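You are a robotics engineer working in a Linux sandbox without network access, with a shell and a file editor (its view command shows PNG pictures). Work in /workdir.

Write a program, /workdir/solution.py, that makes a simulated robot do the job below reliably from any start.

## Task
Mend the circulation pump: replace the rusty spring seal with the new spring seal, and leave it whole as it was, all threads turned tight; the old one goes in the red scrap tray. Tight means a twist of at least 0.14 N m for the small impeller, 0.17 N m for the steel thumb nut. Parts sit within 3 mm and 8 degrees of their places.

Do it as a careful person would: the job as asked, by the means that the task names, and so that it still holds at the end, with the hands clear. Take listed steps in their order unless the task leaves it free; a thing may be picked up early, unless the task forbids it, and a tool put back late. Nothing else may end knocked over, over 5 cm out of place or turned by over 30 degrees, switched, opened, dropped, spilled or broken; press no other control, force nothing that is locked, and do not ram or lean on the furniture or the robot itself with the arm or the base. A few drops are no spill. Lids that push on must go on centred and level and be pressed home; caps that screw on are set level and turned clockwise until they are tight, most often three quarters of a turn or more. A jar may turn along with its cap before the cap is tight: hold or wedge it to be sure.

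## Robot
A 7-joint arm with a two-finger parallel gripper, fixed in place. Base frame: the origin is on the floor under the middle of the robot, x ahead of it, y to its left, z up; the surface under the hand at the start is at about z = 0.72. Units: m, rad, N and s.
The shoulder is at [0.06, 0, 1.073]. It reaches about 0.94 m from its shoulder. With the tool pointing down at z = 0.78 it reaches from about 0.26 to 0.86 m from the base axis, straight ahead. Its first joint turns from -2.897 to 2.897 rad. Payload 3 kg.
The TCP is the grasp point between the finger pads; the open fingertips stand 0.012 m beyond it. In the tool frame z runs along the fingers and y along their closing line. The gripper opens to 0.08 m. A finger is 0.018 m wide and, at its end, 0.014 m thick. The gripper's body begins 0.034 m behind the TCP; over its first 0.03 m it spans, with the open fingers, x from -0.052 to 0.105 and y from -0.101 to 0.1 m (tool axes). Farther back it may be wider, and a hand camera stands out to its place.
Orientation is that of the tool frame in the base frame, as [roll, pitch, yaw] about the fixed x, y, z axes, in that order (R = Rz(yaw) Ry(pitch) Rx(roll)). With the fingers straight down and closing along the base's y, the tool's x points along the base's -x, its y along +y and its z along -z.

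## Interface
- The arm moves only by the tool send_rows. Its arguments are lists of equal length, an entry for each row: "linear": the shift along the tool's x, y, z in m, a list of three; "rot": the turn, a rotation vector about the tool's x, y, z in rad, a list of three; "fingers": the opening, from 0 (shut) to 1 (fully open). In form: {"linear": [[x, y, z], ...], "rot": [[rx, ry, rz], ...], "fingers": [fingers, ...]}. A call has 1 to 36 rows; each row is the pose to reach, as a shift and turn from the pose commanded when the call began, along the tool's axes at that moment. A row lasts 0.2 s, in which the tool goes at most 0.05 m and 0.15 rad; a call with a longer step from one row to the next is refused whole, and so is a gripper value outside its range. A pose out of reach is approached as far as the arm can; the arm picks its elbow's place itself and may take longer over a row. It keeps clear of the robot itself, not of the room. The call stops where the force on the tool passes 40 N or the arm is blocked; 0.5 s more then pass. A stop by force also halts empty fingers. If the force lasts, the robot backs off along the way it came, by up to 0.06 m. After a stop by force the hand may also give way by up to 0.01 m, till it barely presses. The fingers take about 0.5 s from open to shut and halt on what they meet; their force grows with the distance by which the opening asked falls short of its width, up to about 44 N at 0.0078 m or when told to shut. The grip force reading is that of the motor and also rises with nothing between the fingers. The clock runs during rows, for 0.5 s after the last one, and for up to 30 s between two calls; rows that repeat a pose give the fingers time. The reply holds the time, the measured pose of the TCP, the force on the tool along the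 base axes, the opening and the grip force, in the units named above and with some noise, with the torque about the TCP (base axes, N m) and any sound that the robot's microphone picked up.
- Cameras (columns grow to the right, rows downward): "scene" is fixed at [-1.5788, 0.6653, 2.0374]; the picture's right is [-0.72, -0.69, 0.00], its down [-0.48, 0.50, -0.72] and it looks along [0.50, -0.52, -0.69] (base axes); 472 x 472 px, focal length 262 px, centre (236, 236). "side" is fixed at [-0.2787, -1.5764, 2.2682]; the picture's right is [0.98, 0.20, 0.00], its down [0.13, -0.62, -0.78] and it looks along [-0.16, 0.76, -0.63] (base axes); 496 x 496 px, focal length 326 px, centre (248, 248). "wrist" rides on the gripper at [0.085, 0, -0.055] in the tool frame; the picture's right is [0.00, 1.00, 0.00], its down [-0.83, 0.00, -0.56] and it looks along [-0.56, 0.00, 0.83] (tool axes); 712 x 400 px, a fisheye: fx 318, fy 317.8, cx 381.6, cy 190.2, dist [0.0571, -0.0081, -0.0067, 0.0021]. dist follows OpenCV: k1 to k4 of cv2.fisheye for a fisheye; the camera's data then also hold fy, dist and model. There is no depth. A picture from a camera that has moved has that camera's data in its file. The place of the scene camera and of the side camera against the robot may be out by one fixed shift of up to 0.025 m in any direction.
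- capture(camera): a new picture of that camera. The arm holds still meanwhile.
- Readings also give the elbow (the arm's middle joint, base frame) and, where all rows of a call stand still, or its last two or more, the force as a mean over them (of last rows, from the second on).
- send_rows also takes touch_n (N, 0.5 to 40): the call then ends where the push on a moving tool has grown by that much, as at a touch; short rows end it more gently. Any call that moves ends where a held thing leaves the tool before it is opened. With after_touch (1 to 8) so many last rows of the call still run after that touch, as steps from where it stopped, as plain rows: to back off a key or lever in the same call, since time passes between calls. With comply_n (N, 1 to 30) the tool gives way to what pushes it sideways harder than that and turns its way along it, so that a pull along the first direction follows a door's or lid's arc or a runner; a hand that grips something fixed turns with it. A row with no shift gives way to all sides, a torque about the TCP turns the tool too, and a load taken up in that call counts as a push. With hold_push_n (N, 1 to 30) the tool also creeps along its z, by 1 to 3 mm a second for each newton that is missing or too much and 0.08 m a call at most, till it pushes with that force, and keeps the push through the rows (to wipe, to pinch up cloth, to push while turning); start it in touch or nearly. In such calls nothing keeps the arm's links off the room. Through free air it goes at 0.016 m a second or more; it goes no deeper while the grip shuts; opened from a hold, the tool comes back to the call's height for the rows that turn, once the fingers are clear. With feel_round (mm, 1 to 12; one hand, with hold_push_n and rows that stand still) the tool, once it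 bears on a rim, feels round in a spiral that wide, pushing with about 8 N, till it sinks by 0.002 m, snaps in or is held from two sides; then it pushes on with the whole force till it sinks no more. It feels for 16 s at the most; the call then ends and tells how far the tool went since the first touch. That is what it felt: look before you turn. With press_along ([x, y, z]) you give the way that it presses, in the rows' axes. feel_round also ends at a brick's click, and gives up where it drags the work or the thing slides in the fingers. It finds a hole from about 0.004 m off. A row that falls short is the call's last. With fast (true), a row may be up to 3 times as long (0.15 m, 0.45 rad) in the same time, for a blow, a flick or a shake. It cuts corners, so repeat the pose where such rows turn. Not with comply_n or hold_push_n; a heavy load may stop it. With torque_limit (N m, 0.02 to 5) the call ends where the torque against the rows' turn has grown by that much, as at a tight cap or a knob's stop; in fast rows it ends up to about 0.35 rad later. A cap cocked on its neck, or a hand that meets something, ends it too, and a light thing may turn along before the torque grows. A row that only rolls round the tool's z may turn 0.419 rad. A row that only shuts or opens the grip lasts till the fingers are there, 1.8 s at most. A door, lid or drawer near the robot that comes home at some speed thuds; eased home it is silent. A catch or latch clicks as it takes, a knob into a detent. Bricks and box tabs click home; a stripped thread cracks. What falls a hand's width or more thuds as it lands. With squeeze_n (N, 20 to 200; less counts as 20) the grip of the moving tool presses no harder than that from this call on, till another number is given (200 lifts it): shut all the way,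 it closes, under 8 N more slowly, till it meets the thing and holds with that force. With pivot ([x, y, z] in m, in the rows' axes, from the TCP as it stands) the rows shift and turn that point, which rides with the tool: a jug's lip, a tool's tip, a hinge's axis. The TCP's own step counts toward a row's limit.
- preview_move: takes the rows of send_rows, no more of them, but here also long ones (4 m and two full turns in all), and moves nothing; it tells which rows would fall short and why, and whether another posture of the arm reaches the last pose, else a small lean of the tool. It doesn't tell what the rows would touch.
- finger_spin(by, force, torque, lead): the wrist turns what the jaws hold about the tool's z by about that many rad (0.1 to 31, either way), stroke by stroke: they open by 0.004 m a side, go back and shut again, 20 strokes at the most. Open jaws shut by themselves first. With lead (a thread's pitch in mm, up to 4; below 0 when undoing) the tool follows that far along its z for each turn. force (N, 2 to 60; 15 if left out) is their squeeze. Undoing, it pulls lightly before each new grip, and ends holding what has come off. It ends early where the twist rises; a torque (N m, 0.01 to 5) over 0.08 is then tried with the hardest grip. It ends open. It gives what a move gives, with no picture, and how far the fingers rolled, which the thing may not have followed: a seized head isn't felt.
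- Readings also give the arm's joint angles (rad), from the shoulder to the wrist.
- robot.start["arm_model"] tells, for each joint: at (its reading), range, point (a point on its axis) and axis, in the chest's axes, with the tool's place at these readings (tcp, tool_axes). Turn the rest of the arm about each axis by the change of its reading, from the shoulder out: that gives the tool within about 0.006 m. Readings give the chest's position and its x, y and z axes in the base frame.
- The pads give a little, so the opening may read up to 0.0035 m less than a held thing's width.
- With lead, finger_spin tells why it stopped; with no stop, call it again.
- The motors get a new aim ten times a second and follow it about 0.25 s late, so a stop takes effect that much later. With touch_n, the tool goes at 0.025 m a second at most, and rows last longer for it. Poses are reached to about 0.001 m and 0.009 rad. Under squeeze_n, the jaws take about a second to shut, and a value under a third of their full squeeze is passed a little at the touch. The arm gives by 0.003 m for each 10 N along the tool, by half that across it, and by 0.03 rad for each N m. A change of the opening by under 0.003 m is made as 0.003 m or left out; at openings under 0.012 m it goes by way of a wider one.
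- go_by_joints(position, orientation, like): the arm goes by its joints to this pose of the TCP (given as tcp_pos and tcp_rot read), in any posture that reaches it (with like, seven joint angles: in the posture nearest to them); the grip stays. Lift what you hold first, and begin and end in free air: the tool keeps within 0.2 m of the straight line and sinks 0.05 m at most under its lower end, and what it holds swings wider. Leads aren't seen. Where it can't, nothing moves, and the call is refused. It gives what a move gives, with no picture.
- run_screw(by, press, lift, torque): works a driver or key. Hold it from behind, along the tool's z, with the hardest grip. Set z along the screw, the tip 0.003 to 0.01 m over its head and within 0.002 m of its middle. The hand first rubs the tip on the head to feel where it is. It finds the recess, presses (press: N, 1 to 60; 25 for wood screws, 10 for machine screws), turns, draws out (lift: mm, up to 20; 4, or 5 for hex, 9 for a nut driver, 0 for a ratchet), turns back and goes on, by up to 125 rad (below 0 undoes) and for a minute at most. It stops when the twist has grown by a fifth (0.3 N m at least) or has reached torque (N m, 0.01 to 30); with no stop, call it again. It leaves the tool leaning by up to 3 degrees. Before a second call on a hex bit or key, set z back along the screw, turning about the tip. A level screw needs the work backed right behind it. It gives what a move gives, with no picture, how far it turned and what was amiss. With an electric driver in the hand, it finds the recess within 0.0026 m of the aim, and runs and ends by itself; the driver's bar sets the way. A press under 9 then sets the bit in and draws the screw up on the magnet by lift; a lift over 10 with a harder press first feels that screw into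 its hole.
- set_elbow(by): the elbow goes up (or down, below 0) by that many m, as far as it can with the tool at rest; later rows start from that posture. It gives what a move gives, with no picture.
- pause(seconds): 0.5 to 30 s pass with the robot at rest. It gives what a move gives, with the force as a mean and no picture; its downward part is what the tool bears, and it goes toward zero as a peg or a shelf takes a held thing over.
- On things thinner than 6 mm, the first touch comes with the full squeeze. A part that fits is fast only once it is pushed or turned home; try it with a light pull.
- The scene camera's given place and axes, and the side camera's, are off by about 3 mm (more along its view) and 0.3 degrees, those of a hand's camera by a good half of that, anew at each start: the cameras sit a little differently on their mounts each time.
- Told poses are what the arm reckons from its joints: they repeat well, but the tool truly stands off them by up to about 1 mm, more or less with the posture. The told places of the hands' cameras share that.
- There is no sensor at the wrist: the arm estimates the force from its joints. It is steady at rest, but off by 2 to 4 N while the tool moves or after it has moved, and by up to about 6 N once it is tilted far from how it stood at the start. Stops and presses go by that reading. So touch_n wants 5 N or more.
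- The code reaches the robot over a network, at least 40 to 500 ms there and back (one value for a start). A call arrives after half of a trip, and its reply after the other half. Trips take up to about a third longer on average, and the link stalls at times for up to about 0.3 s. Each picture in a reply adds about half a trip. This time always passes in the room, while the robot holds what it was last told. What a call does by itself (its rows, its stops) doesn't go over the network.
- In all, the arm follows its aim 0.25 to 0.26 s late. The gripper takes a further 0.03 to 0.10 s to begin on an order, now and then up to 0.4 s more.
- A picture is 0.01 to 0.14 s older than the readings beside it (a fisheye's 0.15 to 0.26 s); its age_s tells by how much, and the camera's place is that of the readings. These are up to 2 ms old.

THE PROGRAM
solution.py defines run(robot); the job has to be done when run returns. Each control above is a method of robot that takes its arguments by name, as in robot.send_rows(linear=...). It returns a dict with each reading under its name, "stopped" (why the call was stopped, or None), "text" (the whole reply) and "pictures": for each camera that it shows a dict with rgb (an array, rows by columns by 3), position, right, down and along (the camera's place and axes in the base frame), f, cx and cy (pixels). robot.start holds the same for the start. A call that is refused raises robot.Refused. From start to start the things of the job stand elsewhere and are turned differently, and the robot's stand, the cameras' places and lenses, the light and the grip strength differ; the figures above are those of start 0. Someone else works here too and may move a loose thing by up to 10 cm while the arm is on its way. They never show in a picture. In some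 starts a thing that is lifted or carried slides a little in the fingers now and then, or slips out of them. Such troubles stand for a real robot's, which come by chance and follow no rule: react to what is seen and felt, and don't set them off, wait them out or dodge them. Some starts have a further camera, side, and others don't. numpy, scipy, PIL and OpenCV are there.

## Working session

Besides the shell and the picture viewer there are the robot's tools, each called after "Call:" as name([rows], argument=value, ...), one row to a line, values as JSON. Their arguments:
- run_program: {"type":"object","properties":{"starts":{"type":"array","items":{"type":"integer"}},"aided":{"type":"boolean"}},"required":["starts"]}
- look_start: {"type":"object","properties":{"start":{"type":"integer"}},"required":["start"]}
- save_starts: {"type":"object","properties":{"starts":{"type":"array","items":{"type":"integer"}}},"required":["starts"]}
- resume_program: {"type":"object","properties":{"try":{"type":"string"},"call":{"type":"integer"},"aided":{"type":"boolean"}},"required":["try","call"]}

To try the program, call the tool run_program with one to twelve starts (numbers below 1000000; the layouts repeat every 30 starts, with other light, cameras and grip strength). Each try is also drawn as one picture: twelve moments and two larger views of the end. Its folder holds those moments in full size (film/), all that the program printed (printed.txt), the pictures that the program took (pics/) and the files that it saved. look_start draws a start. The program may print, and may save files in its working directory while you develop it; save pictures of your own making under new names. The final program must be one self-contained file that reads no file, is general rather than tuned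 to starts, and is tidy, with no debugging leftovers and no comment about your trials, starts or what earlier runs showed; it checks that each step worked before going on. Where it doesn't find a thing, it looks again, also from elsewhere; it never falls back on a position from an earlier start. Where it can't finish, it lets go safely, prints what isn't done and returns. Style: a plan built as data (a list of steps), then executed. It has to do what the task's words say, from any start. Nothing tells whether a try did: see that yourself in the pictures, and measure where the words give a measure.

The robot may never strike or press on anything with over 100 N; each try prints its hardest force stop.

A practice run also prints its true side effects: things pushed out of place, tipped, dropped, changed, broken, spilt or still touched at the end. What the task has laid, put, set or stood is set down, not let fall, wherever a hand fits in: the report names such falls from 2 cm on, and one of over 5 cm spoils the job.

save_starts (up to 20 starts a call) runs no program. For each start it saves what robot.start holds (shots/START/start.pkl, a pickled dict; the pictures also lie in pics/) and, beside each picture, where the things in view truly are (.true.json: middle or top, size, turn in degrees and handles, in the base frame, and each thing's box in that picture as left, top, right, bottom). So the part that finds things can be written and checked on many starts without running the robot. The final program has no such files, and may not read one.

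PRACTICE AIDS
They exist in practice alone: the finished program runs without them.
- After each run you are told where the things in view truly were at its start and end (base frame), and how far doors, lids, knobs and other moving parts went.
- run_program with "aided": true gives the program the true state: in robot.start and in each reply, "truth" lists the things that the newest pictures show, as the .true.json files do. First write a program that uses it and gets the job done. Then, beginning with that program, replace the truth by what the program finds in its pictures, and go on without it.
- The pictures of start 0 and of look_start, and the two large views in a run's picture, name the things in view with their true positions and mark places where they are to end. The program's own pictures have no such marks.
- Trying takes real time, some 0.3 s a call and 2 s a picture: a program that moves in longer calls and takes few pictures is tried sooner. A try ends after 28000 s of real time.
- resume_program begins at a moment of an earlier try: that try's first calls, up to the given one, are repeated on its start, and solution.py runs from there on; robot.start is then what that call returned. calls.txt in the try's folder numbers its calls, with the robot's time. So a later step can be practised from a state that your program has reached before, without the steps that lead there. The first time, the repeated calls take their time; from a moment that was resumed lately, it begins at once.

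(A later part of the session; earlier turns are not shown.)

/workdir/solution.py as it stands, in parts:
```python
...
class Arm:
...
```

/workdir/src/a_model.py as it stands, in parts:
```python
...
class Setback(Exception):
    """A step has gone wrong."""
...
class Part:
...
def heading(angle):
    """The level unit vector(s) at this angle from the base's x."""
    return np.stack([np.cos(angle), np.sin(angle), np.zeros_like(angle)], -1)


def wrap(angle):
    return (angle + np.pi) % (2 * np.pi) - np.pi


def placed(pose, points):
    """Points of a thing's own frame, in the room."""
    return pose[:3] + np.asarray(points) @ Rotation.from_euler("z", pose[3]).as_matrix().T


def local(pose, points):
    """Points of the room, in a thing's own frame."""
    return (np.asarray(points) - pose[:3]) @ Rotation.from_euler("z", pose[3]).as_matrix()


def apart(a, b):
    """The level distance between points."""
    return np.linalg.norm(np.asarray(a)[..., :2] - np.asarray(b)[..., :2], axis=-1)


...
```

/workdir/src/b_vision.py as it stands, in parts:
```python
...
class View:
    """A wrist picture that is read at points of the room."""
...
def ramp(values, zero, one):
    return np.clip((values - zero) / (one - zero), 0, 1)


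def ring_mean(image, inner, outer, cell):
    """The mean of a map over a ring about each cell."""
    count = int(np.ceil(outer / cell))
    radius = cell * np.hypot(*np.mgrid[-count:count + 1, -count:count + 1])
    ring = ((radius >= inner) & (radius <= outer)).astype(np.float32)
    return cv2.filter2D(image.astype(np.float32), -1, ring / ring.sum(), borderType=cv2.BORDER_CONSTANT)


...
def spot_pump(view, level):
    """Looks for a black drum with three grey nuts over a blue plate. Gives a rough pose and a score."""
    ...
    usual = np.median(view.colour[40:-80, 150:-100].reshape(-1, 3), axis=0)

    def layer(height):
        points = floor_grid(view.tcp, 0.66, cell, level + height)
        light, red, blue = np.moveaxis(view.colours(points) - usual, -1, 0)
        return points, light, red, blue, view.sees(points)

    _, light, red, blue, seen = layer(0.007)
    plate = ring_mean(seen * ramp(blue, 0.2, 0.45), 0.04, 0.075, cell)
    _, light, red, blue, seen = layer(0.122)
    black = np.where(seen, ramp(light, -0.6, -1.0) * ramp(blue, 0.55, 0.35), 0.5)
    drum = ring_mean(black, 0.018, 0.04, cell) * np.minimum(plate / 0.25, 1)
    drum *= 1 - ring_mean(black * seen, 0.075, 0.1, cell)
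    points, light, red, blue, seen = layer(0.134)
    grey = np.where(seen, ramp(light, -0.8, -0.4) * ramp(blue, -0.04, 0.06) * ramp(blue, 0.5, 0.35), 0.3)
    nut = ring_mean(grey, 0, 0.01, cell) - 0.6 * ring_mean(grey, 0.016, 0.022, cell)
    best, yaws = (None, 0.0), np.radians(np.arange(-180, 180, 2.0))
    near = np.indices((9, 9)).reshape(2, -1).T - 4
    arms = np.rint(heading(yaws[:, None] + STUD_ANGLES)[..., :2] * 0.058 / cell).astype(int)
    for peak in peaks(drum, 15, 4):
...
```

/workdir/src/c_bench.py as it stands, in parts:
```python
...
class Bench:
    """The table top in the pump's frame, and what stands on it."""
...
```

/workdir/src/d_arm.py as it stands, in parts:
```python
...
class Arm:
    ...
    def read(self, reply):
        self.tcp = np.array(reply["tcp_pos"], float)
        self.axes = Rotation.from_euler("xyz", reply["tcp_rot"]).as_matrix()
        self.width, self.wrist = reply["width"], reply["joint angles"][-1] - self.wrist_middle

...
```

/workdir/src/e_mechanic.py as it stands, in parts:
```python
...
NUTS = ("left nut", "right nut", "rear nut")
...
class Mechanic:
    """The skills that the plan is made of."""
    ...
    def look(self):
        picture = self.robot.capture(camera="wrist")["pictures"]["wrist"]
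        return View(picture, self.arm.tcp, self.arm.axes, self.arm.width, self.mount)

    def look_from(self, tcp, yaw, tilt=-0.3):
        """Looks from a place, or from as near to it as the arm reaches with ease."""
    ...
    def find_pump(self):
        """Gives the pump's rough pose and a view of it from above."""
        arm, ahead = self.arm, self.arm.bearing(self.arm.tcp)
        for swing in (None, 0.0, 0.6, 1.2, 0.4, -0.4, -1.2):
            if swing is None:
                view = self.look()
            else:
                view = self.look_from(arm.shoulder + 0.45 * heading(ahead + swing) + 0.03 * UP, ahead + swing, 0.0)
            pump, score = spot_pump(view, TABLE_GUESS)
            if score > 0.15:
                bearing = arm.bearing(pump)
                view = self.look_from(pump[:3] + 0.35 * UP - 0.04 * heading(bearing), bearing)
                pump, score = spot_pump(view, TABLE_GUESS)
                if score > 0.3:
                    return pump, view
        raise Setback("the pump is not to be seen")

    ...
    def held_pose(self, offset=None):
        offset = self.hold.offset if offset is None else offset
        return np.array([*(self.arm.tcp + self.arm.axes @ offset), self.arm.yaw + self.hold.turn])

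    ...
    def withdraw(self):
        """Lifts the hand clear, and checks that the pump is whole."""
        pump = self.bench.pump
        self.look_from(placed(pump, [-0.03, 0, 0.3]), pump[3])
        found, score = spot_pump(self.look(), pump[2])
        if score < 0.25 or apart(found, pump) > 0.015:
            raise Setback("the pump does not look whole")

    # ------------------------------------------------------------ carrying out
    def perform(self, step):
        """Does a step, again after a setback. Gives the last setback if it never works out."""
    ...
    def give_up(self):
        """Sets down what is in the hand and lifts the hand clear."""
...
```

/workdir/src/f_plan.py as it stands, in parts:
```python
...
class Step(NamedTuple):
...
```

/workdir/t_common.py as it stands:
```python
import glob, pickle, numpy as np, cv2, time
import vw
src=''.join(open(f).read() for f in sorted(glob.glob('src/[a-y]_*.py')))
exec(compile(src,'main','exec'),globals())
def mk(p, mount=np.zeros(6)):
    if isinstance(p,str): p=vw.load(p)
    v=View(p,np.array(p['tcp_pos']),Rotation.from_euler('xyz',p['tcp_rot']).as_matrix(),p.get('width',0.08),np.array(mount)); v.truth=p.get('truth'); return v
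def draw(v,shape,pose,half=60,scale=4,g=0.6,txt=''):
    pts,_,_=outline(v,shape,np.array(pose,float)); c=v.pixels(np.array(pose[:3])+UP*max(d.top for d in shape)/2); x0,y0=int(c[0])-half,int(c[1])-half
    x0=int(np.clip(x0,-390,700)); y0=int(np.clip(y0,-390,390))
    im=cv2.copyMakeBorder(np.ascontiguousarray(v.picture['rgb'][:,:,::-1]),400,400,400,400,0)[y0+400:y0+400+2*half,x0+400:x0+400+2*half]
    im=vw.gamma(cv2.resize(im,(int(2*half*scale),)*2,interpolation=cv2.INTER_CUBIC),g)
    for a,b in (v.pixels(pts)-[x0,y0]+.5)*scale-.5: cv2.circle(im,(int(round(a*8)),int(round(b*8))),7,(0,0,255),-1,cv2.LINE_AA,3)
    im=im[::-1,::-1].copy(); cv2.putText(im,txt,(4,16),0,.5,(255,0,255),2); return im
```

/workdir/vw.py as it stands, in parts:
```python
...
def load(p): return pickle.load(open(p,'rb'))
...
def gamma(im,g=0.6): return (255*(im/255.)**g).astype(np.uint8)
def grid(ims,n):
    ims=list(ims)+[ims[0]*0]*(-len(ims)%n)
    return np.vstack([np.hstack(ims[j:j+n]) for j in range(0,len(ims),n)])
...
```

```bash
cd /workdir && cat > dev_wrap.py <<'EOF'


# ================================================================ development only
import pickle as _pickle, functools as _ft, time as _time, traceback as _tb, os as _os
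_LOG = open("log.txt", "w")
_S = dict(n=0, t=0.0, depth=0, truth=None, m=None, views={})
def _log(s):
    _LOG.write(f"{_S['n']:4d} {_S['t']:6.1f} " + "  " * _S["depth"] + s + "\n"); _LOG.flush()
def _mm(a): return str(np.round(np.asarray(a, float) * 1000, 1).tolist()).replace(" ", "")
def _name(part):
    return next((k for k, v in _S["m"].parts.items() if v is part), "?")
_TN = {"nut": "nut", "housing": "housing", "wear ring": "wear", "impeller": "impeller", "rusty seal": "rusty", "new seal": "new"}
def _true(part, near):
    if not _S["truth"] or near is None: return ""
    key = next(v for k, v in _TN.items() if k in _name(part))
    c = [t for t in _S["truth"] if key in t["name"] and "centre" in t]
    if not c: return " (no truth)"
    t = min(c, key=lambda t: np.linalg.norm(np.array(t["centre"][:2]) - near[:2]))
    p = np.array([*t["centre"][:2], t["foot_top_z"][0]]); y = ""
    if key == "housing":
        p += 0.0035 * heading(np.radians(t["yaw"] + 90)); y = f" dyaw {np.degrees(wrap(near[3] - np.radians(t['yaw'] + 90))):.1f}"
    return f" est-true {_mm(near[:3] - p)} tilt {t['tilt']} yaw {t['yaw']}{y}"
class _Proxy:
    def __init__(s, r): s._r = r; s.start = r.start; s.Refused = r.Refused
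    def __getattr__(s, name):
        def call(**kw):
            try: rep = getattr(s._r, name)(**kw)
            except s.Refused as e:
                _S["n"] += 1; _log(f"!! REFUSED {name} {e}"); raise
            _S["n"] += 1
            if name == "capture":
                _S["truth"] = rep.get("truth"); a = _S["m"].arm
                _S["views"][_S["n"]] = dict(tcp=a.tcp, axes=a.axes, width=a.width, mount=_S["m"].mount, truth=rep.get("truth"), cam={k: v for k, v in rep["pictures"]["wrist"].items() if k != "rgb"})
                _pickle.dump(_S["views"], open("views.pkl", "wb")); _log("picture")
            else:
                _S["t"] = rep["time_s"]; o = {k: v for k, v in kw.items() if k not in ("linear", "rot", "fingers")}
                extra = [l for l in rep["text"].split("\n") if "reach" in l or "felt" in l or "feel" in l]
                _log(f". {len(kw.get('linear', []))}r d{_mm(kw['linear'][-1]) if 'linear' in kw else ''} rz{kw['rot'][-1][2] if 'rot' in kw else 0:.2f} f{kw['fingers'][-1] * 80 if 'fingers' in kw else 0:.0f} {o or ''} -> {_mm(rep['tcp_pos'])} w{rep['width'] * 1000:.1f} g{rep['grip_force']:.0f} F{np.round(rep['wrist_force']).astype(int).tolist()} Tz{rep['ft_torque'][2]:.2f} J7 {rep['joint angles'][6] + .785:.2f}"
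                     + (f" STOP {rep['stopped'][:70]}" if rep["stopped"] else "") + (f" HEARD {rep['heard']}" if rep.get("heard") else "") + (f" {extra}" if extra and not rep["stopped"] or "feel_round" in kw else ""))
            return rep
        return call
def _wrap(cls, name):
    f = getattr(cls, name)
    @_ft.wraps(f)
    def g(self, *a, **k):
        part = next((x for x in a if isinstance(x, Part)), None) or (getattr(self, "hold", None) and self.hold.part)
        _log(f"> {name} {_name(part) if part else ''}"); _S["depth"] += 1
        try: r = f(self, *a, **k)
        except Exception as e:
            _S["depth"] -= 1; _log(f"!! {name}: {type(e).__name__} {e}"); raise
        _S["depth"] -= 1; m = _S["m"]; s = ""
        if name == "choose_hand": s = f"uv {_mm(local(m.bench.pump, r[0]))} yaw {np.degrees(wrap(r[1] - m.bench.pump[3])):.0f} tilt {np.degrees(r[2]):.0f}"
        elif name in ("note_hold", "recheck_hold"): s = f"{r} offset {_mm(m.hold.offset)} seen {_mm(m.hold.seen) if m.hold.seen is not None else None} turn {np.degrees(wrap(m.hold.turn)):.1f}" + _true(part, m.held_pose())
        elif name == "feel_top": s = f"{r * 1000:.1f} mm"
        elif name == "review": s = "; ".join(f"{_name(p)} {_mm(local(m.bench.pump, p.pose[:3]))}" + _true(p, p.pose) for p in r)
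        elif name == "search": s = _mm(local(m.bench.pump, part.pose[:3])) + _true(part, part.pose)
        elif name == "offer": s = f"{r} h {_mm(m.held_pose()[:3] - part.home[:3])}"
        elif name == "survey":
            s = f"pump {_mm(m.bench.pump[:3])} {np.degrees(m.bench.pump[3]):.1f} mount {_mm(m.mount)} span {_mm(m.bench.span)} tray {_mm(local(m.bench.pump, m.bench.tray[:3]))} seal {_mm(local(m.bench.pump, m.parts['new seal'].pose[:3]))} housing spot {_mm(local(m.bench.pump, m.parts['housing'].spot))}"
        elif r is not None and not isinstance(r, tuple): s = str(r)
        if s: _log(f"< {name} {s}")
        return r
    setattr(cls, name, g)
_steps = [(s.skill.__name__, s.part) for s in PLAN]
for _n in ("survey find_pump search search_tray choose_hand note_hold recheck_hold note_slip pick_up set_down feel_top unscrew offer "
           "take_off park scrap put_on run_down tighten withdraw give_up").split(): _wrap(Mechanic, _n)
_wrap(Bench, "review")
PLAN = [Step(getattr(Mechanic, n), p) for n, p in _steps]
_KN = {k: v for k, v in globals().items() if isinstance(v, Kind)}
def _save(m, index):
    if m.bench is None or m.hold: return
    b = {k: v for k, v in vars(m.bench).items() if k not in ("parts", "flat", "cells", "backdrop", "rim_gap")}
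    b["backdrop"], b["rim_gap"] = np.float32(m.bench.backdrop), np.float32(m.bench.rim_gap)
    st = dict(index=index, call=_S["n"], mount=m.mount, arm={k: v for k, v in vars(m.arm).items() if k != "robot"}, bench=b if index <= 1 else {"tray": m.bench.tray},
              parts={n: dict(home=p.home, pose=p.pose, fitted=p.fitted, spot=p.spot) for n, p in m.parts.items()})
    _S.setdefault("states", {})[index] = _pickle.loads(_pickle.dumps(st)); _pickle.dump(_S["states"], open("states.pkl", "wb"))
def _load(robot, folder, index):
    states = _pickle.load(open(f"/workdir/runs/{folder}/states.pkl", "rb")); st = states[index]
    m = Mechanic.__new__(Mechanic); m.robot, m.mount, m.hold = robot, st["mount"], None
    m.arm = Arm.__new__(Arm); vars(m.arm).update(st["arm"], robot=robot)
    b = m.bench = Bench.__new__(Bench); vars(b).update(states[1]["bench"]); b.tray = st["bench"]["tray"]
    b.flat = b.CORNER + b.CELL * np.stack([*np.indices(b.SIZE), np.zeros(b.SIZE)], -1); b.cells = placed(b.pump, b.flat)
    m.parts = {n: Part(KINDS[n], **p) for n, p in st["parts"].items()}; b.parts = list(m.parts.values())
    _S["n"] = st["call"]; _S["states"] = {k: v for k, v in states.items() if k <= index}
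    return m
def run(robot):
    robot = _Proxy(robot); first = RESUME[1] if RESUME else 0
    m = _S["m"] = _load(robot, *RESUME) if RESUME else Mechanic(robot)
    try:
        if EXPERIMENT: return EXPERIMENT(m)
        for index, step in list(enumerate(PLAN))[first:LAST]:
            _log(f"==== {index} {step}"); _save(m, index)
            setback = m.perform(step)
            if setback:
                m.give_up(); print("Not done from", index, step); return
        _save(m, index + 1); print(f"done, {_S['t']:.0f} s, cpu {_time.process_time():.0f}")
    except Exception:
        print(_tb.format_exc()[-1500:])
EOF
cat > build.sh <<'EOF'
#!/bin/bash
# usage: build.sh final | build.sh dev [RESUME] [LAST] [experiment file]
cd /workdir
cat src/[a-y]_*.py | python3 -c "
import sys,re
s=sys.stdin.read(); s=re.sub(r'\n+(# -{64})', r'\n\n\n\1', s); sys.stdout.write(s.rstrip('\n')+'\n')" > solution.py
if [ "$1" = dev ]; then
  printf "\nRESUME = ${2:-None}\nLAST = ${3:-None}\nEXPERIMENT = None\n" >> solution.py
  cat dev_wrap.py >> solution.py
  [ -n "$4" ] && cat $4 >> solution.py
fi
python3 -c "import ast;ast.parse(open('solution.py').read())"; python3 -m pyflakes solution.py 2>/dev/null | head; wc -l solution.py
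EOF
chmod +x build.sh; ./build.sh dev None 3
```

```text
1337 solution.py
```

Call:
run_program(starts=[0], aided=true)

```text
start 0: the program ran to its end; ended at 137 s after 64 calls; force stops 0; side effects: none; picture: runs/017_start0/film.png
truly, at the start (base frame, m): new spring seal middle [0.347, 0.446, 0.728], turned 7.0 degrees; small pump housing middle [0.553, 0.241, 0.828], turned -45.0 degrees; steel thumb nut middle [0.596, 0.285, 0.847], turned -45.0 degrees; steel thumb nut middle [0.498, 0.254, 0.847], turned -45.0 degrees; steel thumb nut middle [0.565, 0.187, 0.847], turned -45.0 degrees; red scrap tray top [0.265, 0.503, 0.724], turned 46.0 degrees; pump leaflet middle [0.63, 0.465, 0.853], turned -49.0 degrees; red scrap tray middle [0.265, 0.503, 0.735], turned 46.0 degrees
truly, at the end (base frame, m): small pump housing middle [0.553, 0.241, 0.828], turned -45.0 degrees; steel thumb nut middle [0.609, 0.1, 0.726], turned -38.0 degrees; red scrap tray top [0.265, 0.503, 0.724], turned 46.0 degrees; pump leaflet middle [0.63, 0.465, 0.853], turned -49.0 degrees
truly, parts that move: top tool chest drawer slides from 0 (shut) to 375 (open) mm: 0 at the start, 0 to 0 on the way, 0 at the end; second tool chest drawer slides from 0 (shut) to 375 (open) mm: 0 at the start, 0 to 0 on the way, 0 at the end
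done, 136 s, cpu 8
```

```bash
cd /workdir && cut -c1-230 runs/017_start0/log.txt; wc -l src/*; sed -n 1,30p src/c_bench.py | head -5; grep -c "" solution.py
```

```text
   0    0.0 ==== 0 survey
   0    0.0 > survey 
   0    0.0   > find_pump 
   1    0.0     picture
   2    2.5     . 6r d[-108.3,-92.3,2.4] rz-0.45 f80  -> [520.4,225.5,1069.5] w80.1 g0 F[-2, 1, 1] Tz-0.08 J7 0.77
   3    2.5     picture
   4    4.8     . 5r d[85.9,124.2,-7.9] rz-0.28 f80  -> [393.4,302.4,1102.6] w80.1 g0 F[1, 1, 0] Tz-0.22 J7 0.79
   5    4.8     picture
   6    7.3     . 5r d[-43.5,-139.5,32.9] rz0.27 f80  -> [519.6,227.9,1070.2] w80.1 g0 F[-1, 2, 0] Tz-0.05 J7 0.78
   7    7.3     picture
   8   10.7     . 10r d[224.3,345.3,34.8] rz-0.87 f80  -> [165.1,437.8,1103.0] w80.1 g0 F[0, 0, -1] Tz-0.04 J7 0.71
   9   10.7     picture
  10   14.1     . 10r d[118.8,-392.6,33.4] rz0.86 f80  -> [518.9,230.4,1069.9] w80.1 g0 F[-2, 1, 1] Tz-0.15 J7 0.78
  11   14.1     picture
  12   19.1     . 15r d[457.3,447.6,107.2] rz-1.46 f80  -> [-101.0,420.7,1103.4] w80.1 g0 F[-1, 1, 0] Tz-0.11 J7 0.69
  13   19.1     picture
  14   22.0     . 7r d[-181.0,-194.2,33.0] rz0.30 f80  -> [17.0,659.2,1070.3] w80.1 g0 F[0, 0, -1] Tz-0.19 J7 0.84
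  15   22.0     picture
  16   25.1     . 9r d[263.4,-216.8,47.4] rz0.50 f80  -> [250.4,407.8,1102.1] w80.1 g0 F[-1, 1, -1] Tz-0.15 J7 0.80
  17   25.1     picture
  18   28.1     . 8r d[48.7,-321.2,32.5] rz0.67 f80  -> [521.3,228.0,1069.3] w80.1 g0 F[-1, 1, 1] Tz0.09 J7 0.76
  19   28.1     picture
  20   30.2     . 4r d[74.4,-55.8,-11.6] rz0.12 f80  -> [484.6,148.2,1102.2] w80.1 g0 F[-2, 0, 0] Tz-0.10 J7 0.91
  21   30.2     picture
  22   32.5     . 4r d[-58.7,59.7,32.7] rz-0.12 f80  -> [520.5,224.6,1069.4] w80.1 g0 F[-1, 0, -1] Tz-0.27 J7 0.76
  23   32.5     picture
  24   36.2     . 11r d[237.6,-357.4,39.0] rz0.91 f80  -> [462.3,-202.0,1101.5] w80.1 g0 F[0, 1, 0] Tz-0.11 J7 1.05
  25   36.2     picture
  26   39.5     . 9r d[138.8,312.0,32.8] rz-0.78 f80  -> [478.0,140.1,1069.6] w80.1 g0 F[-1, 0, 0] Tz-0.02 J7 0.83
  27   39.5     picture
  28   42.0   . 6r d[42.3,182.5,-18.5] rz-0.43 f80  -> [387.6,301.9,1100.5] w80.1 g0 F[0, -1, -1] Tz0.04 J7 0.79
  29   42.0   picture
  30   45.8   . 14r d[-126.6,-160.2,138.7] rz-1.56 f80  -> [555.8,242.2,929.9] w80.1 g0 F[-1, 2, 1] Tz-0.05 J7 -1.17
  31   45.8   picture
  32   49.6   . 14r d[0.1,-0.0,-0.0] rz1.57 f80  -> [556.2,242.0,930.2] w80.1 g0 F[-1, 2, 0] Tz0.09 J7 0.33
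  33   49.6   picture
  34   53.4   . 14r d[0.0,0.1,0.1] rz1.57 f80  -> [555.7,242.1,929.6] w80.1 g0 F[-2, 1, -1] Tz-0.13 J7 1.83
  35   53.4   picture
  36   55.3   . 3r d[48.2,-33.2,33.9] rz-0.00 f0  -> [498.6,253.7,895.9] w0.0 g25 F[0, 1, 0] Tz-0.02 J7 1.92
  37   57.2   . 6r d[-0.0,-0.0,24.0] rz-0.00 f0 {'touch_n': 6.0} -> [498.9,253.0,871.9] w0.0 g25 F[-2, 3, 0] Tz0.10 J7 1.84
  38   59.2   . 14r d[-0.0,-0.0,18.0] rz-0.00 f0 {'touch_n': 6.0} -> [498.6,253.4,866.6] w0.0 g25 F[-1, 0, 2] Tz0.13 J7 1.83 STOP stopped in row 6: the force on the tool changed by as much as was aske
  39   60.3   . 2r d[0.0,0.0,-40.0] rz-0.00 f35  -> [498.7,253.4,905.9] w35.0 g0 F[-2, 1, 0] Tz0.09 J7 1.93
  39   60.3 < survey pump [555.7,243.8,720.6] 45.1 mount [-1.4,-0.7,-2.2,-1.8,-6.7,2.4] span [-209.0,550.0] tray [-22.0,389.5,0.0] seal [-4.3,289.8,0.0] housing spot [-52.0,160.0,0.0]
  39   60.3 ==== 1 take off left nut
  39   60.3 > take_off left nut
  39   60.3   > unscrew left nut
  40   63.6     . 6r d[0.1,0.0,11.8] rz0.52 f35  -> [498.5,253.5,894.2] w35.0 g0 F[-1, 0, 0] Tz0.17 J7 2.40
  41   64.8     . 2r d[0.1,0.0,15.4] rz-0.00 f35  -> [498.9,253.6,879.1] w35.0 g0 F[0, 1, 0] Tz0.17 J7 2.36
  42   65.8     . 2r d[0.1,-0.1,-0.0] rz-0.00 f35  -> [498.9,253.6,879.2] w35.0 g0 F[0, 1, 0] Tz0.16 J7 2.36
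  43   67.7     . 6r d[0.0,-0.0,22.0] rz-0.00 f35 {'touch_n': 6.0} -> [498.8,253.9,857.4] w35.0 g0 F[-1, 2, 0] Tz-0.08 J7 2.30
  44   74.2     . 27r d[0.0,0.0,-0.8] rz0.15 f35  -> [498.4,253.3,857.8] w34.7 g0 F[0, 1, 0] Tz0.00 J7 2.45
  45   80.5     . 27r d[0.0,0.0,-0.8] rz0.00 f35  -> [497.9,254.3,858.6] w35.0 g0 F[0, 1, -1] Tz-0.12 J7 2.46
  46   87.0     . 27r d[0.0,0.0,-0.8] rz-0.01 f35  -> [498.3,254.2,859.6] w34.7 g0 F[-1, 1, 0] Tz-0.26 J7 2.47
  47   93.3     . 27r d[0.0,0.0,-0.8] rz-0.02 f35  -> [499.1,253.3,860.6] w34.7 g0 F[-2, 1, -1] Tz0.02 J7 2.45
  48   99.6     . 27r d[0.0,0.0,-0.8] rz-0.00 f35  -> [498.8,253.8,861.2] w34.7 g0 F[0, 1, 0] Tz-0.22 J7 2.46
  49  106.1     . 27r d[0.0,0.0,-0.8] rz-0.01 f35  -> [498.7,253.3,861.7] w34.7 g0 F[1, 2, -1] Tz-0.07 J7 2.44
  50  112.6     . 27r d[0.0,0.0,-0.8] rz0.01 f35  -> [498.1,254.5,863.4] w34.7 g0 F[0, 1, -1] Tz-0.03 J7 2.48
  51  116.5     . 15r d[0.0,0.0,-0.7] rz-4.93 f17  -> [498.5,253.9,863.5] w23.4 g34 F[0, 0, 0] Tz-0.05 J7 -2.17
  52  117.4     . 1r d[0.0,0.0,0.0] rz0.00 f17  -> [498.7,253.9,863.5] w23.4 g35 F[0, 0, 0] Tz-0.05 J7 -2.17
  53  119.5     . 7r d[0.0,-0.0,-7.0] rz0.00 f17 {'touch_n': 7} -> [498.3,253.7,870.5] w23.4 g35 F[0, 2, -1] Tz-0.10 J7 -2.17
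  54  120.8   . 3r d[0.0,-0.0,-5.7] rz0.00 f17 {'touch_n': 30} -> [498.4,254.0,876.4] w23.4 g34 F[-2, 1, -1] Tz-0.19 J7 -2.17
  54  120.8 ==== 2 park left nut
  54  120.8 > park left nut
  54  120.8   > set_down left nut
  54  120.8     > choose_hand left nut
  54  120.8     < choose_hand uv [-64.0,-140.0,0.0] yaw 80 tilt 0
  55  122.1     . 2r d[0.0,-0.0,-22.1] rz0.00 f17  -> [498.1,253.7,898.3] w23.4 g35 F[-2, 1, -2] Tz-0.04 J7 -2.17
  56  125.2     . 12r d[52.0,182.9,-0.1] rz1.31 f17  -> [609.4,99.3,898.6] w23.4 g35 F[-1, 2, -1] Tz-0.07 J7 -1.29
  57  126.7     . 4r d[-0.2,-0.1,102.1] rz0.00 f17  -> [609.9,100.0,796.2] w23.4 g35 F[-1, 1, 0] Tz-0.03 J7 -1.35
  58  126.7     picture
  58  126.7     > review 
  58  126.7     > choose_hand left nut
  58  126.7     < choose_hand uv [-64.0,-140.0,0.0] yaw 80 tilt 0
  59  128.2     . 2r d[0.1,0.2,-0.0] rz-0.00 f17  -> [609.8,99.8,796.1] w23.4 g35 F[-2, 1, 0] Tz-0.03 J7 -1.35
  60  131.2     . 11r d[0.0,-0.0,47.0] rz-0.00 f17 {'touch_n': 6.0} -> [609.9,99.8,749.6] w23.4 g34 F[0, 2, -1] Tz-0.04 J7 -1.37
  61  134.1     . 14r d[0.0,0.0,18.0] rz-0.00 f17 {'touch_n': 6.0} -> [609.9,99.5,736.6] w23.4 g35 F[-2, 1, 1] Tz0.11 J7 -1.37 STOP stopped in row 12: the force on the tool changed by as much as was ask
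  62  135.2     . 1r d[0.0,0.0,0.0] rz0.00 f35  -> [609.9,99.5,736.6] w34.7 g0 F[-2, 1, 1] Tz0.10 J7 -1.37
  63  136.5     . 3r d[-0.0,-0.0,-59.6] rz-0.00 f35  -> [609.3,99.4,796.4] w34.7 g0 F[0, 0, 0] Tz-0.10 J7 -1.34
  64  136.5     picture
  64  136.5     > review 
  64  136.5     < review left nut [-64.1,-140.2,0.0] est-true [0.7,-0.7,0.6] tilt 0 yaw -38.0
  171 src/a_model.py
  216 src/b_vision.py
  192 src/c_bench.py
  144 src/d_arm.py
  475 src/e_mechanic.py
   37 src/f_plan.py
 1235 total
# ---------------------------------------------------------------- the bench

class Bench:
    """The table top in the pump's frame, and what stands on it."""
    CELL, CORNER, SIZE = 0.003, np.array([-0.4, -0.8, 0.0]), (310, 534)
1337
```

```bash
cd /workdir && ls runs/017_start0/pics | head -12 && cat >> t_common.py <<'EOF'

def lv(run, n, mount=None):
    "the view taken at call n of a run"
    d=pickle.load(open(f'runs/{run}/views.pkl','rb'))[n]
    pic=dict(d['cam']); pic['rgb']=cv2.imread(f'runs/{run}/pics/{n+1:03d}_wrist.png' if False else sorted(glob.glob(f'runs/{run}/pics/*_wrist.png'))[1+sorted(pickle.load(open(f'runs/{run}/views.pkl','rb'))).index(n)])[:,:,::-1]
    v=View(pic,d['tcp'],d['axes'],d['width'],d['mount'] if mount is None else mount); v.truth=d['truth']; return v
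def calls(run): return sorted(pickle.load(open(f'runs/{run}/views.pkl','rb')))
def show(v,s=1,g=.8): return vw.gamma(cv2.resize(np.ascontiguousarray(v.picture['rgb'][::-1,::-1,::-1]),None,fx=s,fy=s),g)
EOF
cat > t8.py <<'EOF'
from t_common import *
r='017_start0'; ims=[]
for n in calls(r)[:15]:
    v=lv(r,n); p,s=spot_pump(v,.72); print(n,np.round(v.tcp,2),p is not None and np.round(p,3),round(s,2))
    if n in (1,3,27,29): ims.append(show(v))
cv2.imwrite('v/a.png',vw.grid(ims,2))
EOF
python3 t8.py
```

```text
000_scene.json
000_scene.png
000_side.json
000_side.png
000_wrist.json
000_wrist.png
001_wrist.json
001_wrist.png
003_wrist.json
003_wrist.png
005_wrist.json
005_wrist.png
1 [0.41 0.32 1.07] [0.556 0.243 0.72  0.768] 0.76
3 [0.52 0.23 1.07] [ 0.196  0.82   0.72  -2.793] 0.07
5 [0.39 0.3  1.1 ] [0.555 0.245 0.72  0.768] 0.8
7 [0.52 0.23 1.07] [ 0.205  0.822  0.72  -2.793] 0.07
9 [0.17 0.44 1.1 ] [0.555 0.249 0.72  0.838] 0.33
11 [0.52 0.23 1.07] [ 0.189  0.743  0.72  -3.142] 0.06
13 [-0.1   0.42  1.1 ] [ 0.007  0.799  0.72  -0.559] 0.21
15 [0.02 0.66 1.07] [-0.211  0.971  0.72   2.932] 0.09
17 [0.25 0.41 1.1 ] [0.556 0.246 0.72  0.803] 0.59
19 [0.52 0.23 1.07] [ 0.191  0.777  0.72  -3.142] 0.06
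21 [0.48 0.15 1.1 ] [0.557 0.241 0.72  0.768] 0.48
23 [0.52 0.22 1.07] [ 0.209  0.819  0.72  -2.793] 0.07
25 [ 0.46 -0.2   1.1 ] [ 0.516  0.152  0.72  -1.606] 0.16
27 [0.48 0.14 1.07] [0.556 0.242 0.72  0.768] 0.41
29 [0.39 0.3  1.1 ] [0.553 0.245 0.72  0.803] 0.57
```

View /workdir/v/a.png

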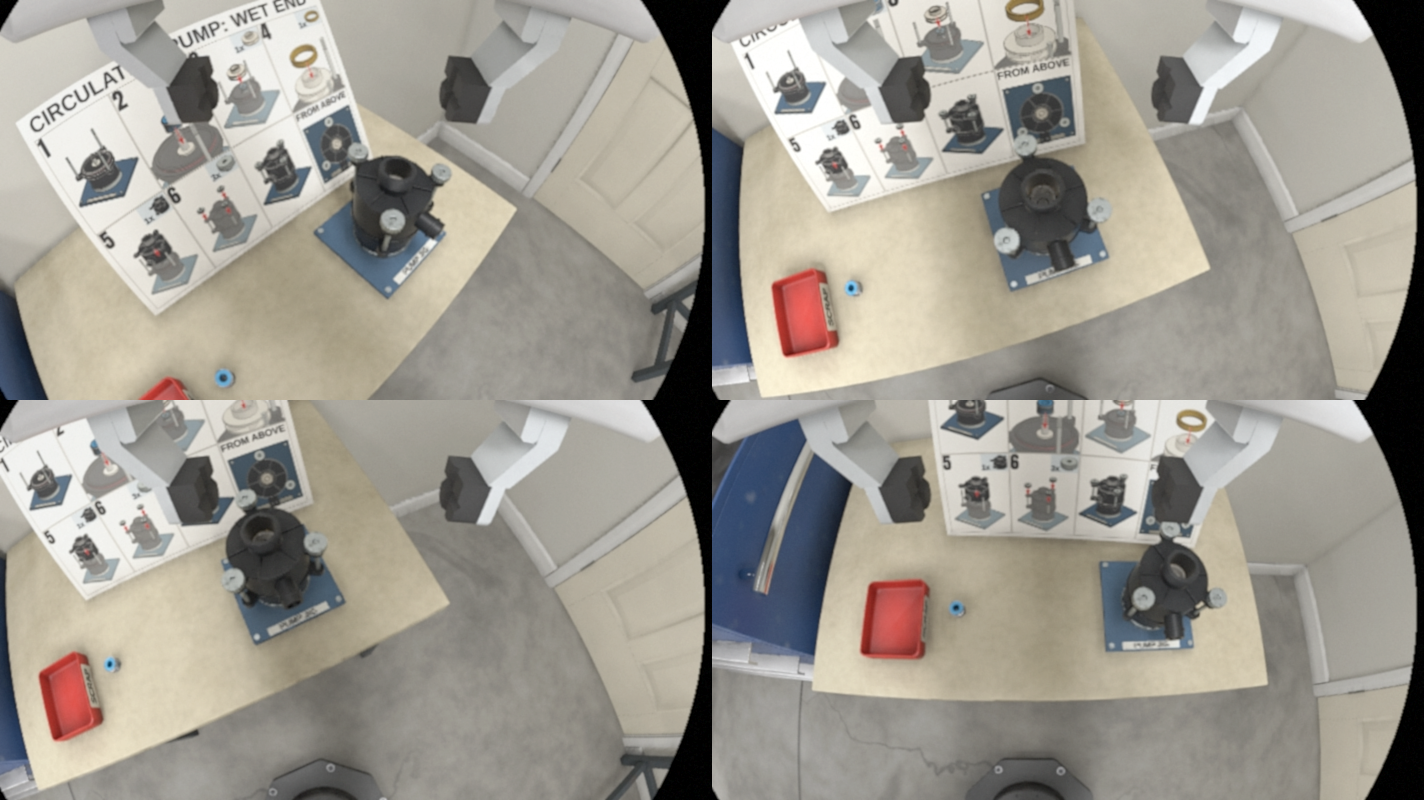

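```bash
cd /workdir && python3 - <<'EOF'
s=open('src/b_vision.py').read()
s=s.replace("plate = ring_mean(seen * ramp(blue, 0.2, 0.45), 0.04, 0.075, cell)","plate = ring_mean(seen * ramp(blue, 0.2, 0.45), 0.04, 0.09, cell)").replace("np.minimum(plate / 0.25, 1)","np.minimum(plate / 0.16, 1)")
open('src/b_vision.py','w').write(s)
EOF
python3 t8.py; cat t1.py | head -30
```

```text
1 [0.41 0.32 1.07] [0.556 0.243 0.72  0.768] 0.76
3 [0.52 0.23 1.07] [0.556 0.244 0.72  0.768] 0.48
5 [0.39 0.3  1.1 ] [0.555 0.245 0.72  0.768] 0.8
7 [0.52 0.23 1.07] [0.559 0.243 0.72  0.733] 0.48
9 [0.17 0.44 1.1 ] [0.555 0.249 0.72  0.838] 0.33
11 [0.52 0.23 1.07] [0.558 0.242 0.72  0.768] 0.47
13 [-0.1   0.42  1.1 ] [0.007 0.808 0.72  1.501] 0.19
15 [0.02 0.66 1.07] [-0.163  0.977  0.72   0.349] 0.09
17 [0.25 0.41 1.1 ] [0.556 0.246 0.72  0.803] 0.59
19 [0.52 0.23 1.07] [0.557 0.243 0.72  0.768] 0.48
21 [0.48 0.15 1.1 ] [0.557 0.241 0.72  0.768] 0.54
23 [0.52 0.22 1.07] [0.557 0.243 0.72  0.768] 0.49
25 [ 0.46 -0.2   1.1 ] [ 0.516  0.152  0.72  -1.606] 0.19
27 [0.48 0.14 1.07] [0.559 0.242 0.72  0.733] 0.49
29 [0.39 0.3  1.1 ] [0.553 0.245 0.72  0.803] 0.57
from t_common import *
import json
for s in range(30):
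    st=pickle.load(open(f'shots/{s}/start.pkl','rb')); p=dict(st['pictures']['wrist']); p.update(tcp_pos=st['tcp_pos'],tcp_rot=st['tcp_rot'],width=st['width'])
    T=[]
    for f in glob.glob(f'shots/{s}/pics/*.true.json')+glob.glob(f'shots/{s}/*.true.json'):
        d=json.load(open(f)); T+= d if isinstance(d,list) else d['things']
    C,y,u,v=vw.pump_truth(T); t=time.time()
    pose,sc=spot_pump(mk(p),0.72)
    print(s,round(sc,2),None if pose is None else (np.round((pose[:2]-C[:2])*1000),round(np.degrees(wrap(pose[3]-y)))),round(time.time()-t,2))
for d,names in [('004_start0',['pump0','pump2','pump4','pump3'])]+[(f'007_start{s}',['cal0','cal1','cal3','over0']) for s in (3,14,26,27)]:
    V=[mk(f'runs/{d}/{n}.pkl') for n in names]
    C,y,u,v=vw.pump_truth(V[0].truth)
    R=[spot_pump(w,0.72) for w in V]
    print(d,[(round(sc,2),np.round((pose[:2]-C[:2])*1000).tolist(),round(np.degrees(wrap(pose[3]-y)))) for pose,sc in R])
    t=time.time(); pump,mount,off=calibrate(V,R[0][0]); print('  ',np.round(pump,4),np.round(np.degrees(pump[3]),2),np.round(C,4),np.round(mount*1000,1),np.round(off,1),round(time.time()-t,2))
```

```bash
cd /workdir && python3 - <<'EOF'
s=open('src/e_mechanic.py').read()
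s=s.replace('''                view = self.look_from(pump[:3] + 0.35 * UP - 0.04 * heading(bearing), bearing)
''','''                view = self.look_from(placed(np.array([*pump[:3], bearing]), [-0.07, -0.05, 0.35]), bearing)
''')
s=s.replace('''        pump = self.bench.pump
        self.look_from(placed(pump, [-0.03, 0, 0.3]), pump[3])
        found, score = spot_pump(self.look(), pump[2])
        if score < 0.25 or apart(found, pump) > 0.015:
            raise Setback("the pump does not look whole")
''','''        pump = self.bench.pump
        view = self.look_from(placed(pump, [0, 0, 0.25]), pump[3])
        if any(fit(view, NUT.shape, self.parts[nut].home, 0.002)[1] < 0.25 for nut in NUTS):
            raise Setback("the pump does not look whole")
''')
open('src/e_mechanic.py','w').write(s)
EOF
./build.sh dev
```

```text
1336 solution.py
```

Call:
run_program(starts=[0,14,26], aided=true)

```text
start 0: the program ran to its end; ended at 1000 s after 444 calls; force stops 0; side effects: none; picture: runs/018_start0/film.png
truly, at the start (base frame, m): new spring seal middle [0.347, 0.446, 0.728], turned 7.0 degrees; small pump housing middle [0.553, 0.241, 0.828], turned -45.0 degrees; steel thumb nut middle [0.596, 0.285, 0.847], turned -45.0 degrees; steel thumb nut middle [0.498, 0.254, 0.847], turned -45.0 degrees; steel thumb nut middle [0.565, 0.187, 0.847], turned -45.0 degrees; red scrap tray top [0.265, 0.503, 0.724], turned 46.0 degrees; pump leaflet middle [0.63, 0.465, 0.853], turned -49.0 degrees; red scrap tray middle [0.265, 0.503, 0.735], turned 46.0 degrees
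truly, at the end (base frame, m): wear ring middle [0.555, 0.244, 0.832], turned -45.0 degrees; small pump housing middle [0.553, 0.242, 0.828], turned -45.0 degrees; small impeller middle [0.555, 0.244, 0.823], turned -174.0 degrees; steel thumb nut middle [0.596, 0.285, 0.847], turned 35.0 degrees; steel thumb nut middle [0.498, 0.254, 0.847], turned 11.0 degrees; steel thumb nut middle [0.565, 0.187, 0.847], turned 51.0 degrees; rusty spring seal middle [0.267, 0.511, 0.732], turned 0.0 degrees; red scrap tray top [0.265, 0.503, 0.724], turned 46.0 degrees; pump leaflet middle [0.63, 0.465, 0.853], turned -49.0 degrees
done, 1000 s, cpu 18

start 14: the program ran to its end; ended at 442 s after 179 calls; force stops 0; side effects: none; picture: runs/018_start14/film.png
truly, at the start (base frame, m): new spring seal middle [0.133, 0.667, 0.728], turned -94.0 degrees; small pump housing middle [0.22, 0.562, 0.828], turned 0.0 degrees; small impeller middle [0.22, 0.565, 0.823], turned 0.0 degrees; steel thumb nut middle [0.22, 0.623, 0.847], turned 0.0 degrees; steel thumb nut middle [0.172, 0.532, 0.847], turned 0.0 degrees; steel thumb nut middle [0.267, 0.532, 0.847], turned 0.0 degrees; red scrap tray top [0.058, 0.489, 0.724], turned -14.0 degrees
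truly, at the end (base frame, m): new spring seal middle [0.133, 0.667, 0.728], turned -94.0 degrees; wear ring middle [-0.057, 0.502, 0.724], turned 30.0 degrees; small pump housing middle [-0.025, 0.654, 0.76], turned 0.0 degrees; small impeller middle [0.083, 0.596, 0.736], turned 52.0 degrees; steel thumb nut middle [0.336, 0.67, 0.726], turned 54.0 degrees; steel thumb nut middle [0.361, 0.501, 0.726], turned -16.0 degrees; steel thumb nut middle [0.361, 0.609, 0.726], turned 43.0 degrees; rusty spring seal middle [0.056, 0.494, 0.732], turned 15.0 degrees; red scrap tray top [0.058, 0.489, 0.724], turned -14.0 degrees; red scrap tray middle [0.058, 0.489, 0.735], turned -14.0 degrees; pump leaflet middle [0.041, 0.832, 0.853], turned -2.0 degrees
put on new seal: there is no room for the hand
put on new seal: there is no room for the hand
put on new seal: there is no room for the hand
put on new seal: there is no room for the hand
put on new seal: there is no room for the hand
Not done from 15 put on new seal

start 26: the program ran to its end; ended at 407 s after 174 calls; force stops 0; side effects: none; picture: runs/018_start26/film.png
truly, at the start (base frame, m): new spring seal middle [0.65, 0.306, 0.728], turned -51.0 degrees; small pump housing middle [0.588, 0.206, 0.828], turned -45.0 degrees; small impeller middle [0.59, 0.209, 0.823], turned -45.0 degrees; steel thumb nut middle [0.631, 0.25, 0.847], turned -45.0 degrees; steel thumb nut middle [0.533, 0.219, 0.847], turned -45.0 degrees; steel thumb nut middle [0.601, 0.151, 0.847], turned -45.0 degrees; red scrap tray top [0.382, 0.474, 0.724], turned -106.0 degrees
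truly, at the end (base frame, m): new spring seal middle [0.65, 0.306, 0.728], turned -51.0 degrees; wear ring middle [0.712, 0.099, 0.724], turned 0.0 degrees; small pump housing middle [0.479, 0.328, 0.76], turned -45.0 degrees; small impeller middle [0.33, 0.378, 0.736], turned -14.0 degrees; steel thumb nut middle [0.729, 0.235, 0.726], turned 7.0 degrees; steel thumb nut middle [0.643, 0.064, 0.726], turned -46.0 degrees; steel thumb nut middle [0.72, 0.158, 0.726], turned 13.0 degrees; rusty spring seal middle [0.385, 0.476, 0.732], turned -60.0 degrees; red scrap tray top [0.382, 0.474, 0.724], turned -106.0 degrees; red scrap tray middle [0.382, 0.474, 0.735], turned -106.0 degrees; pump leaflet middle [0.589, 0.569, 0.853], turned -42.0 degrees
put on new seal: there is no room for the hand
put on new seal: there is no room for the hand
put on new seal: there is no room for the hand
put on new seal: there is no room for the hand
put on new seal: there is no room for the hand
Not done from 15 put on new seal
```

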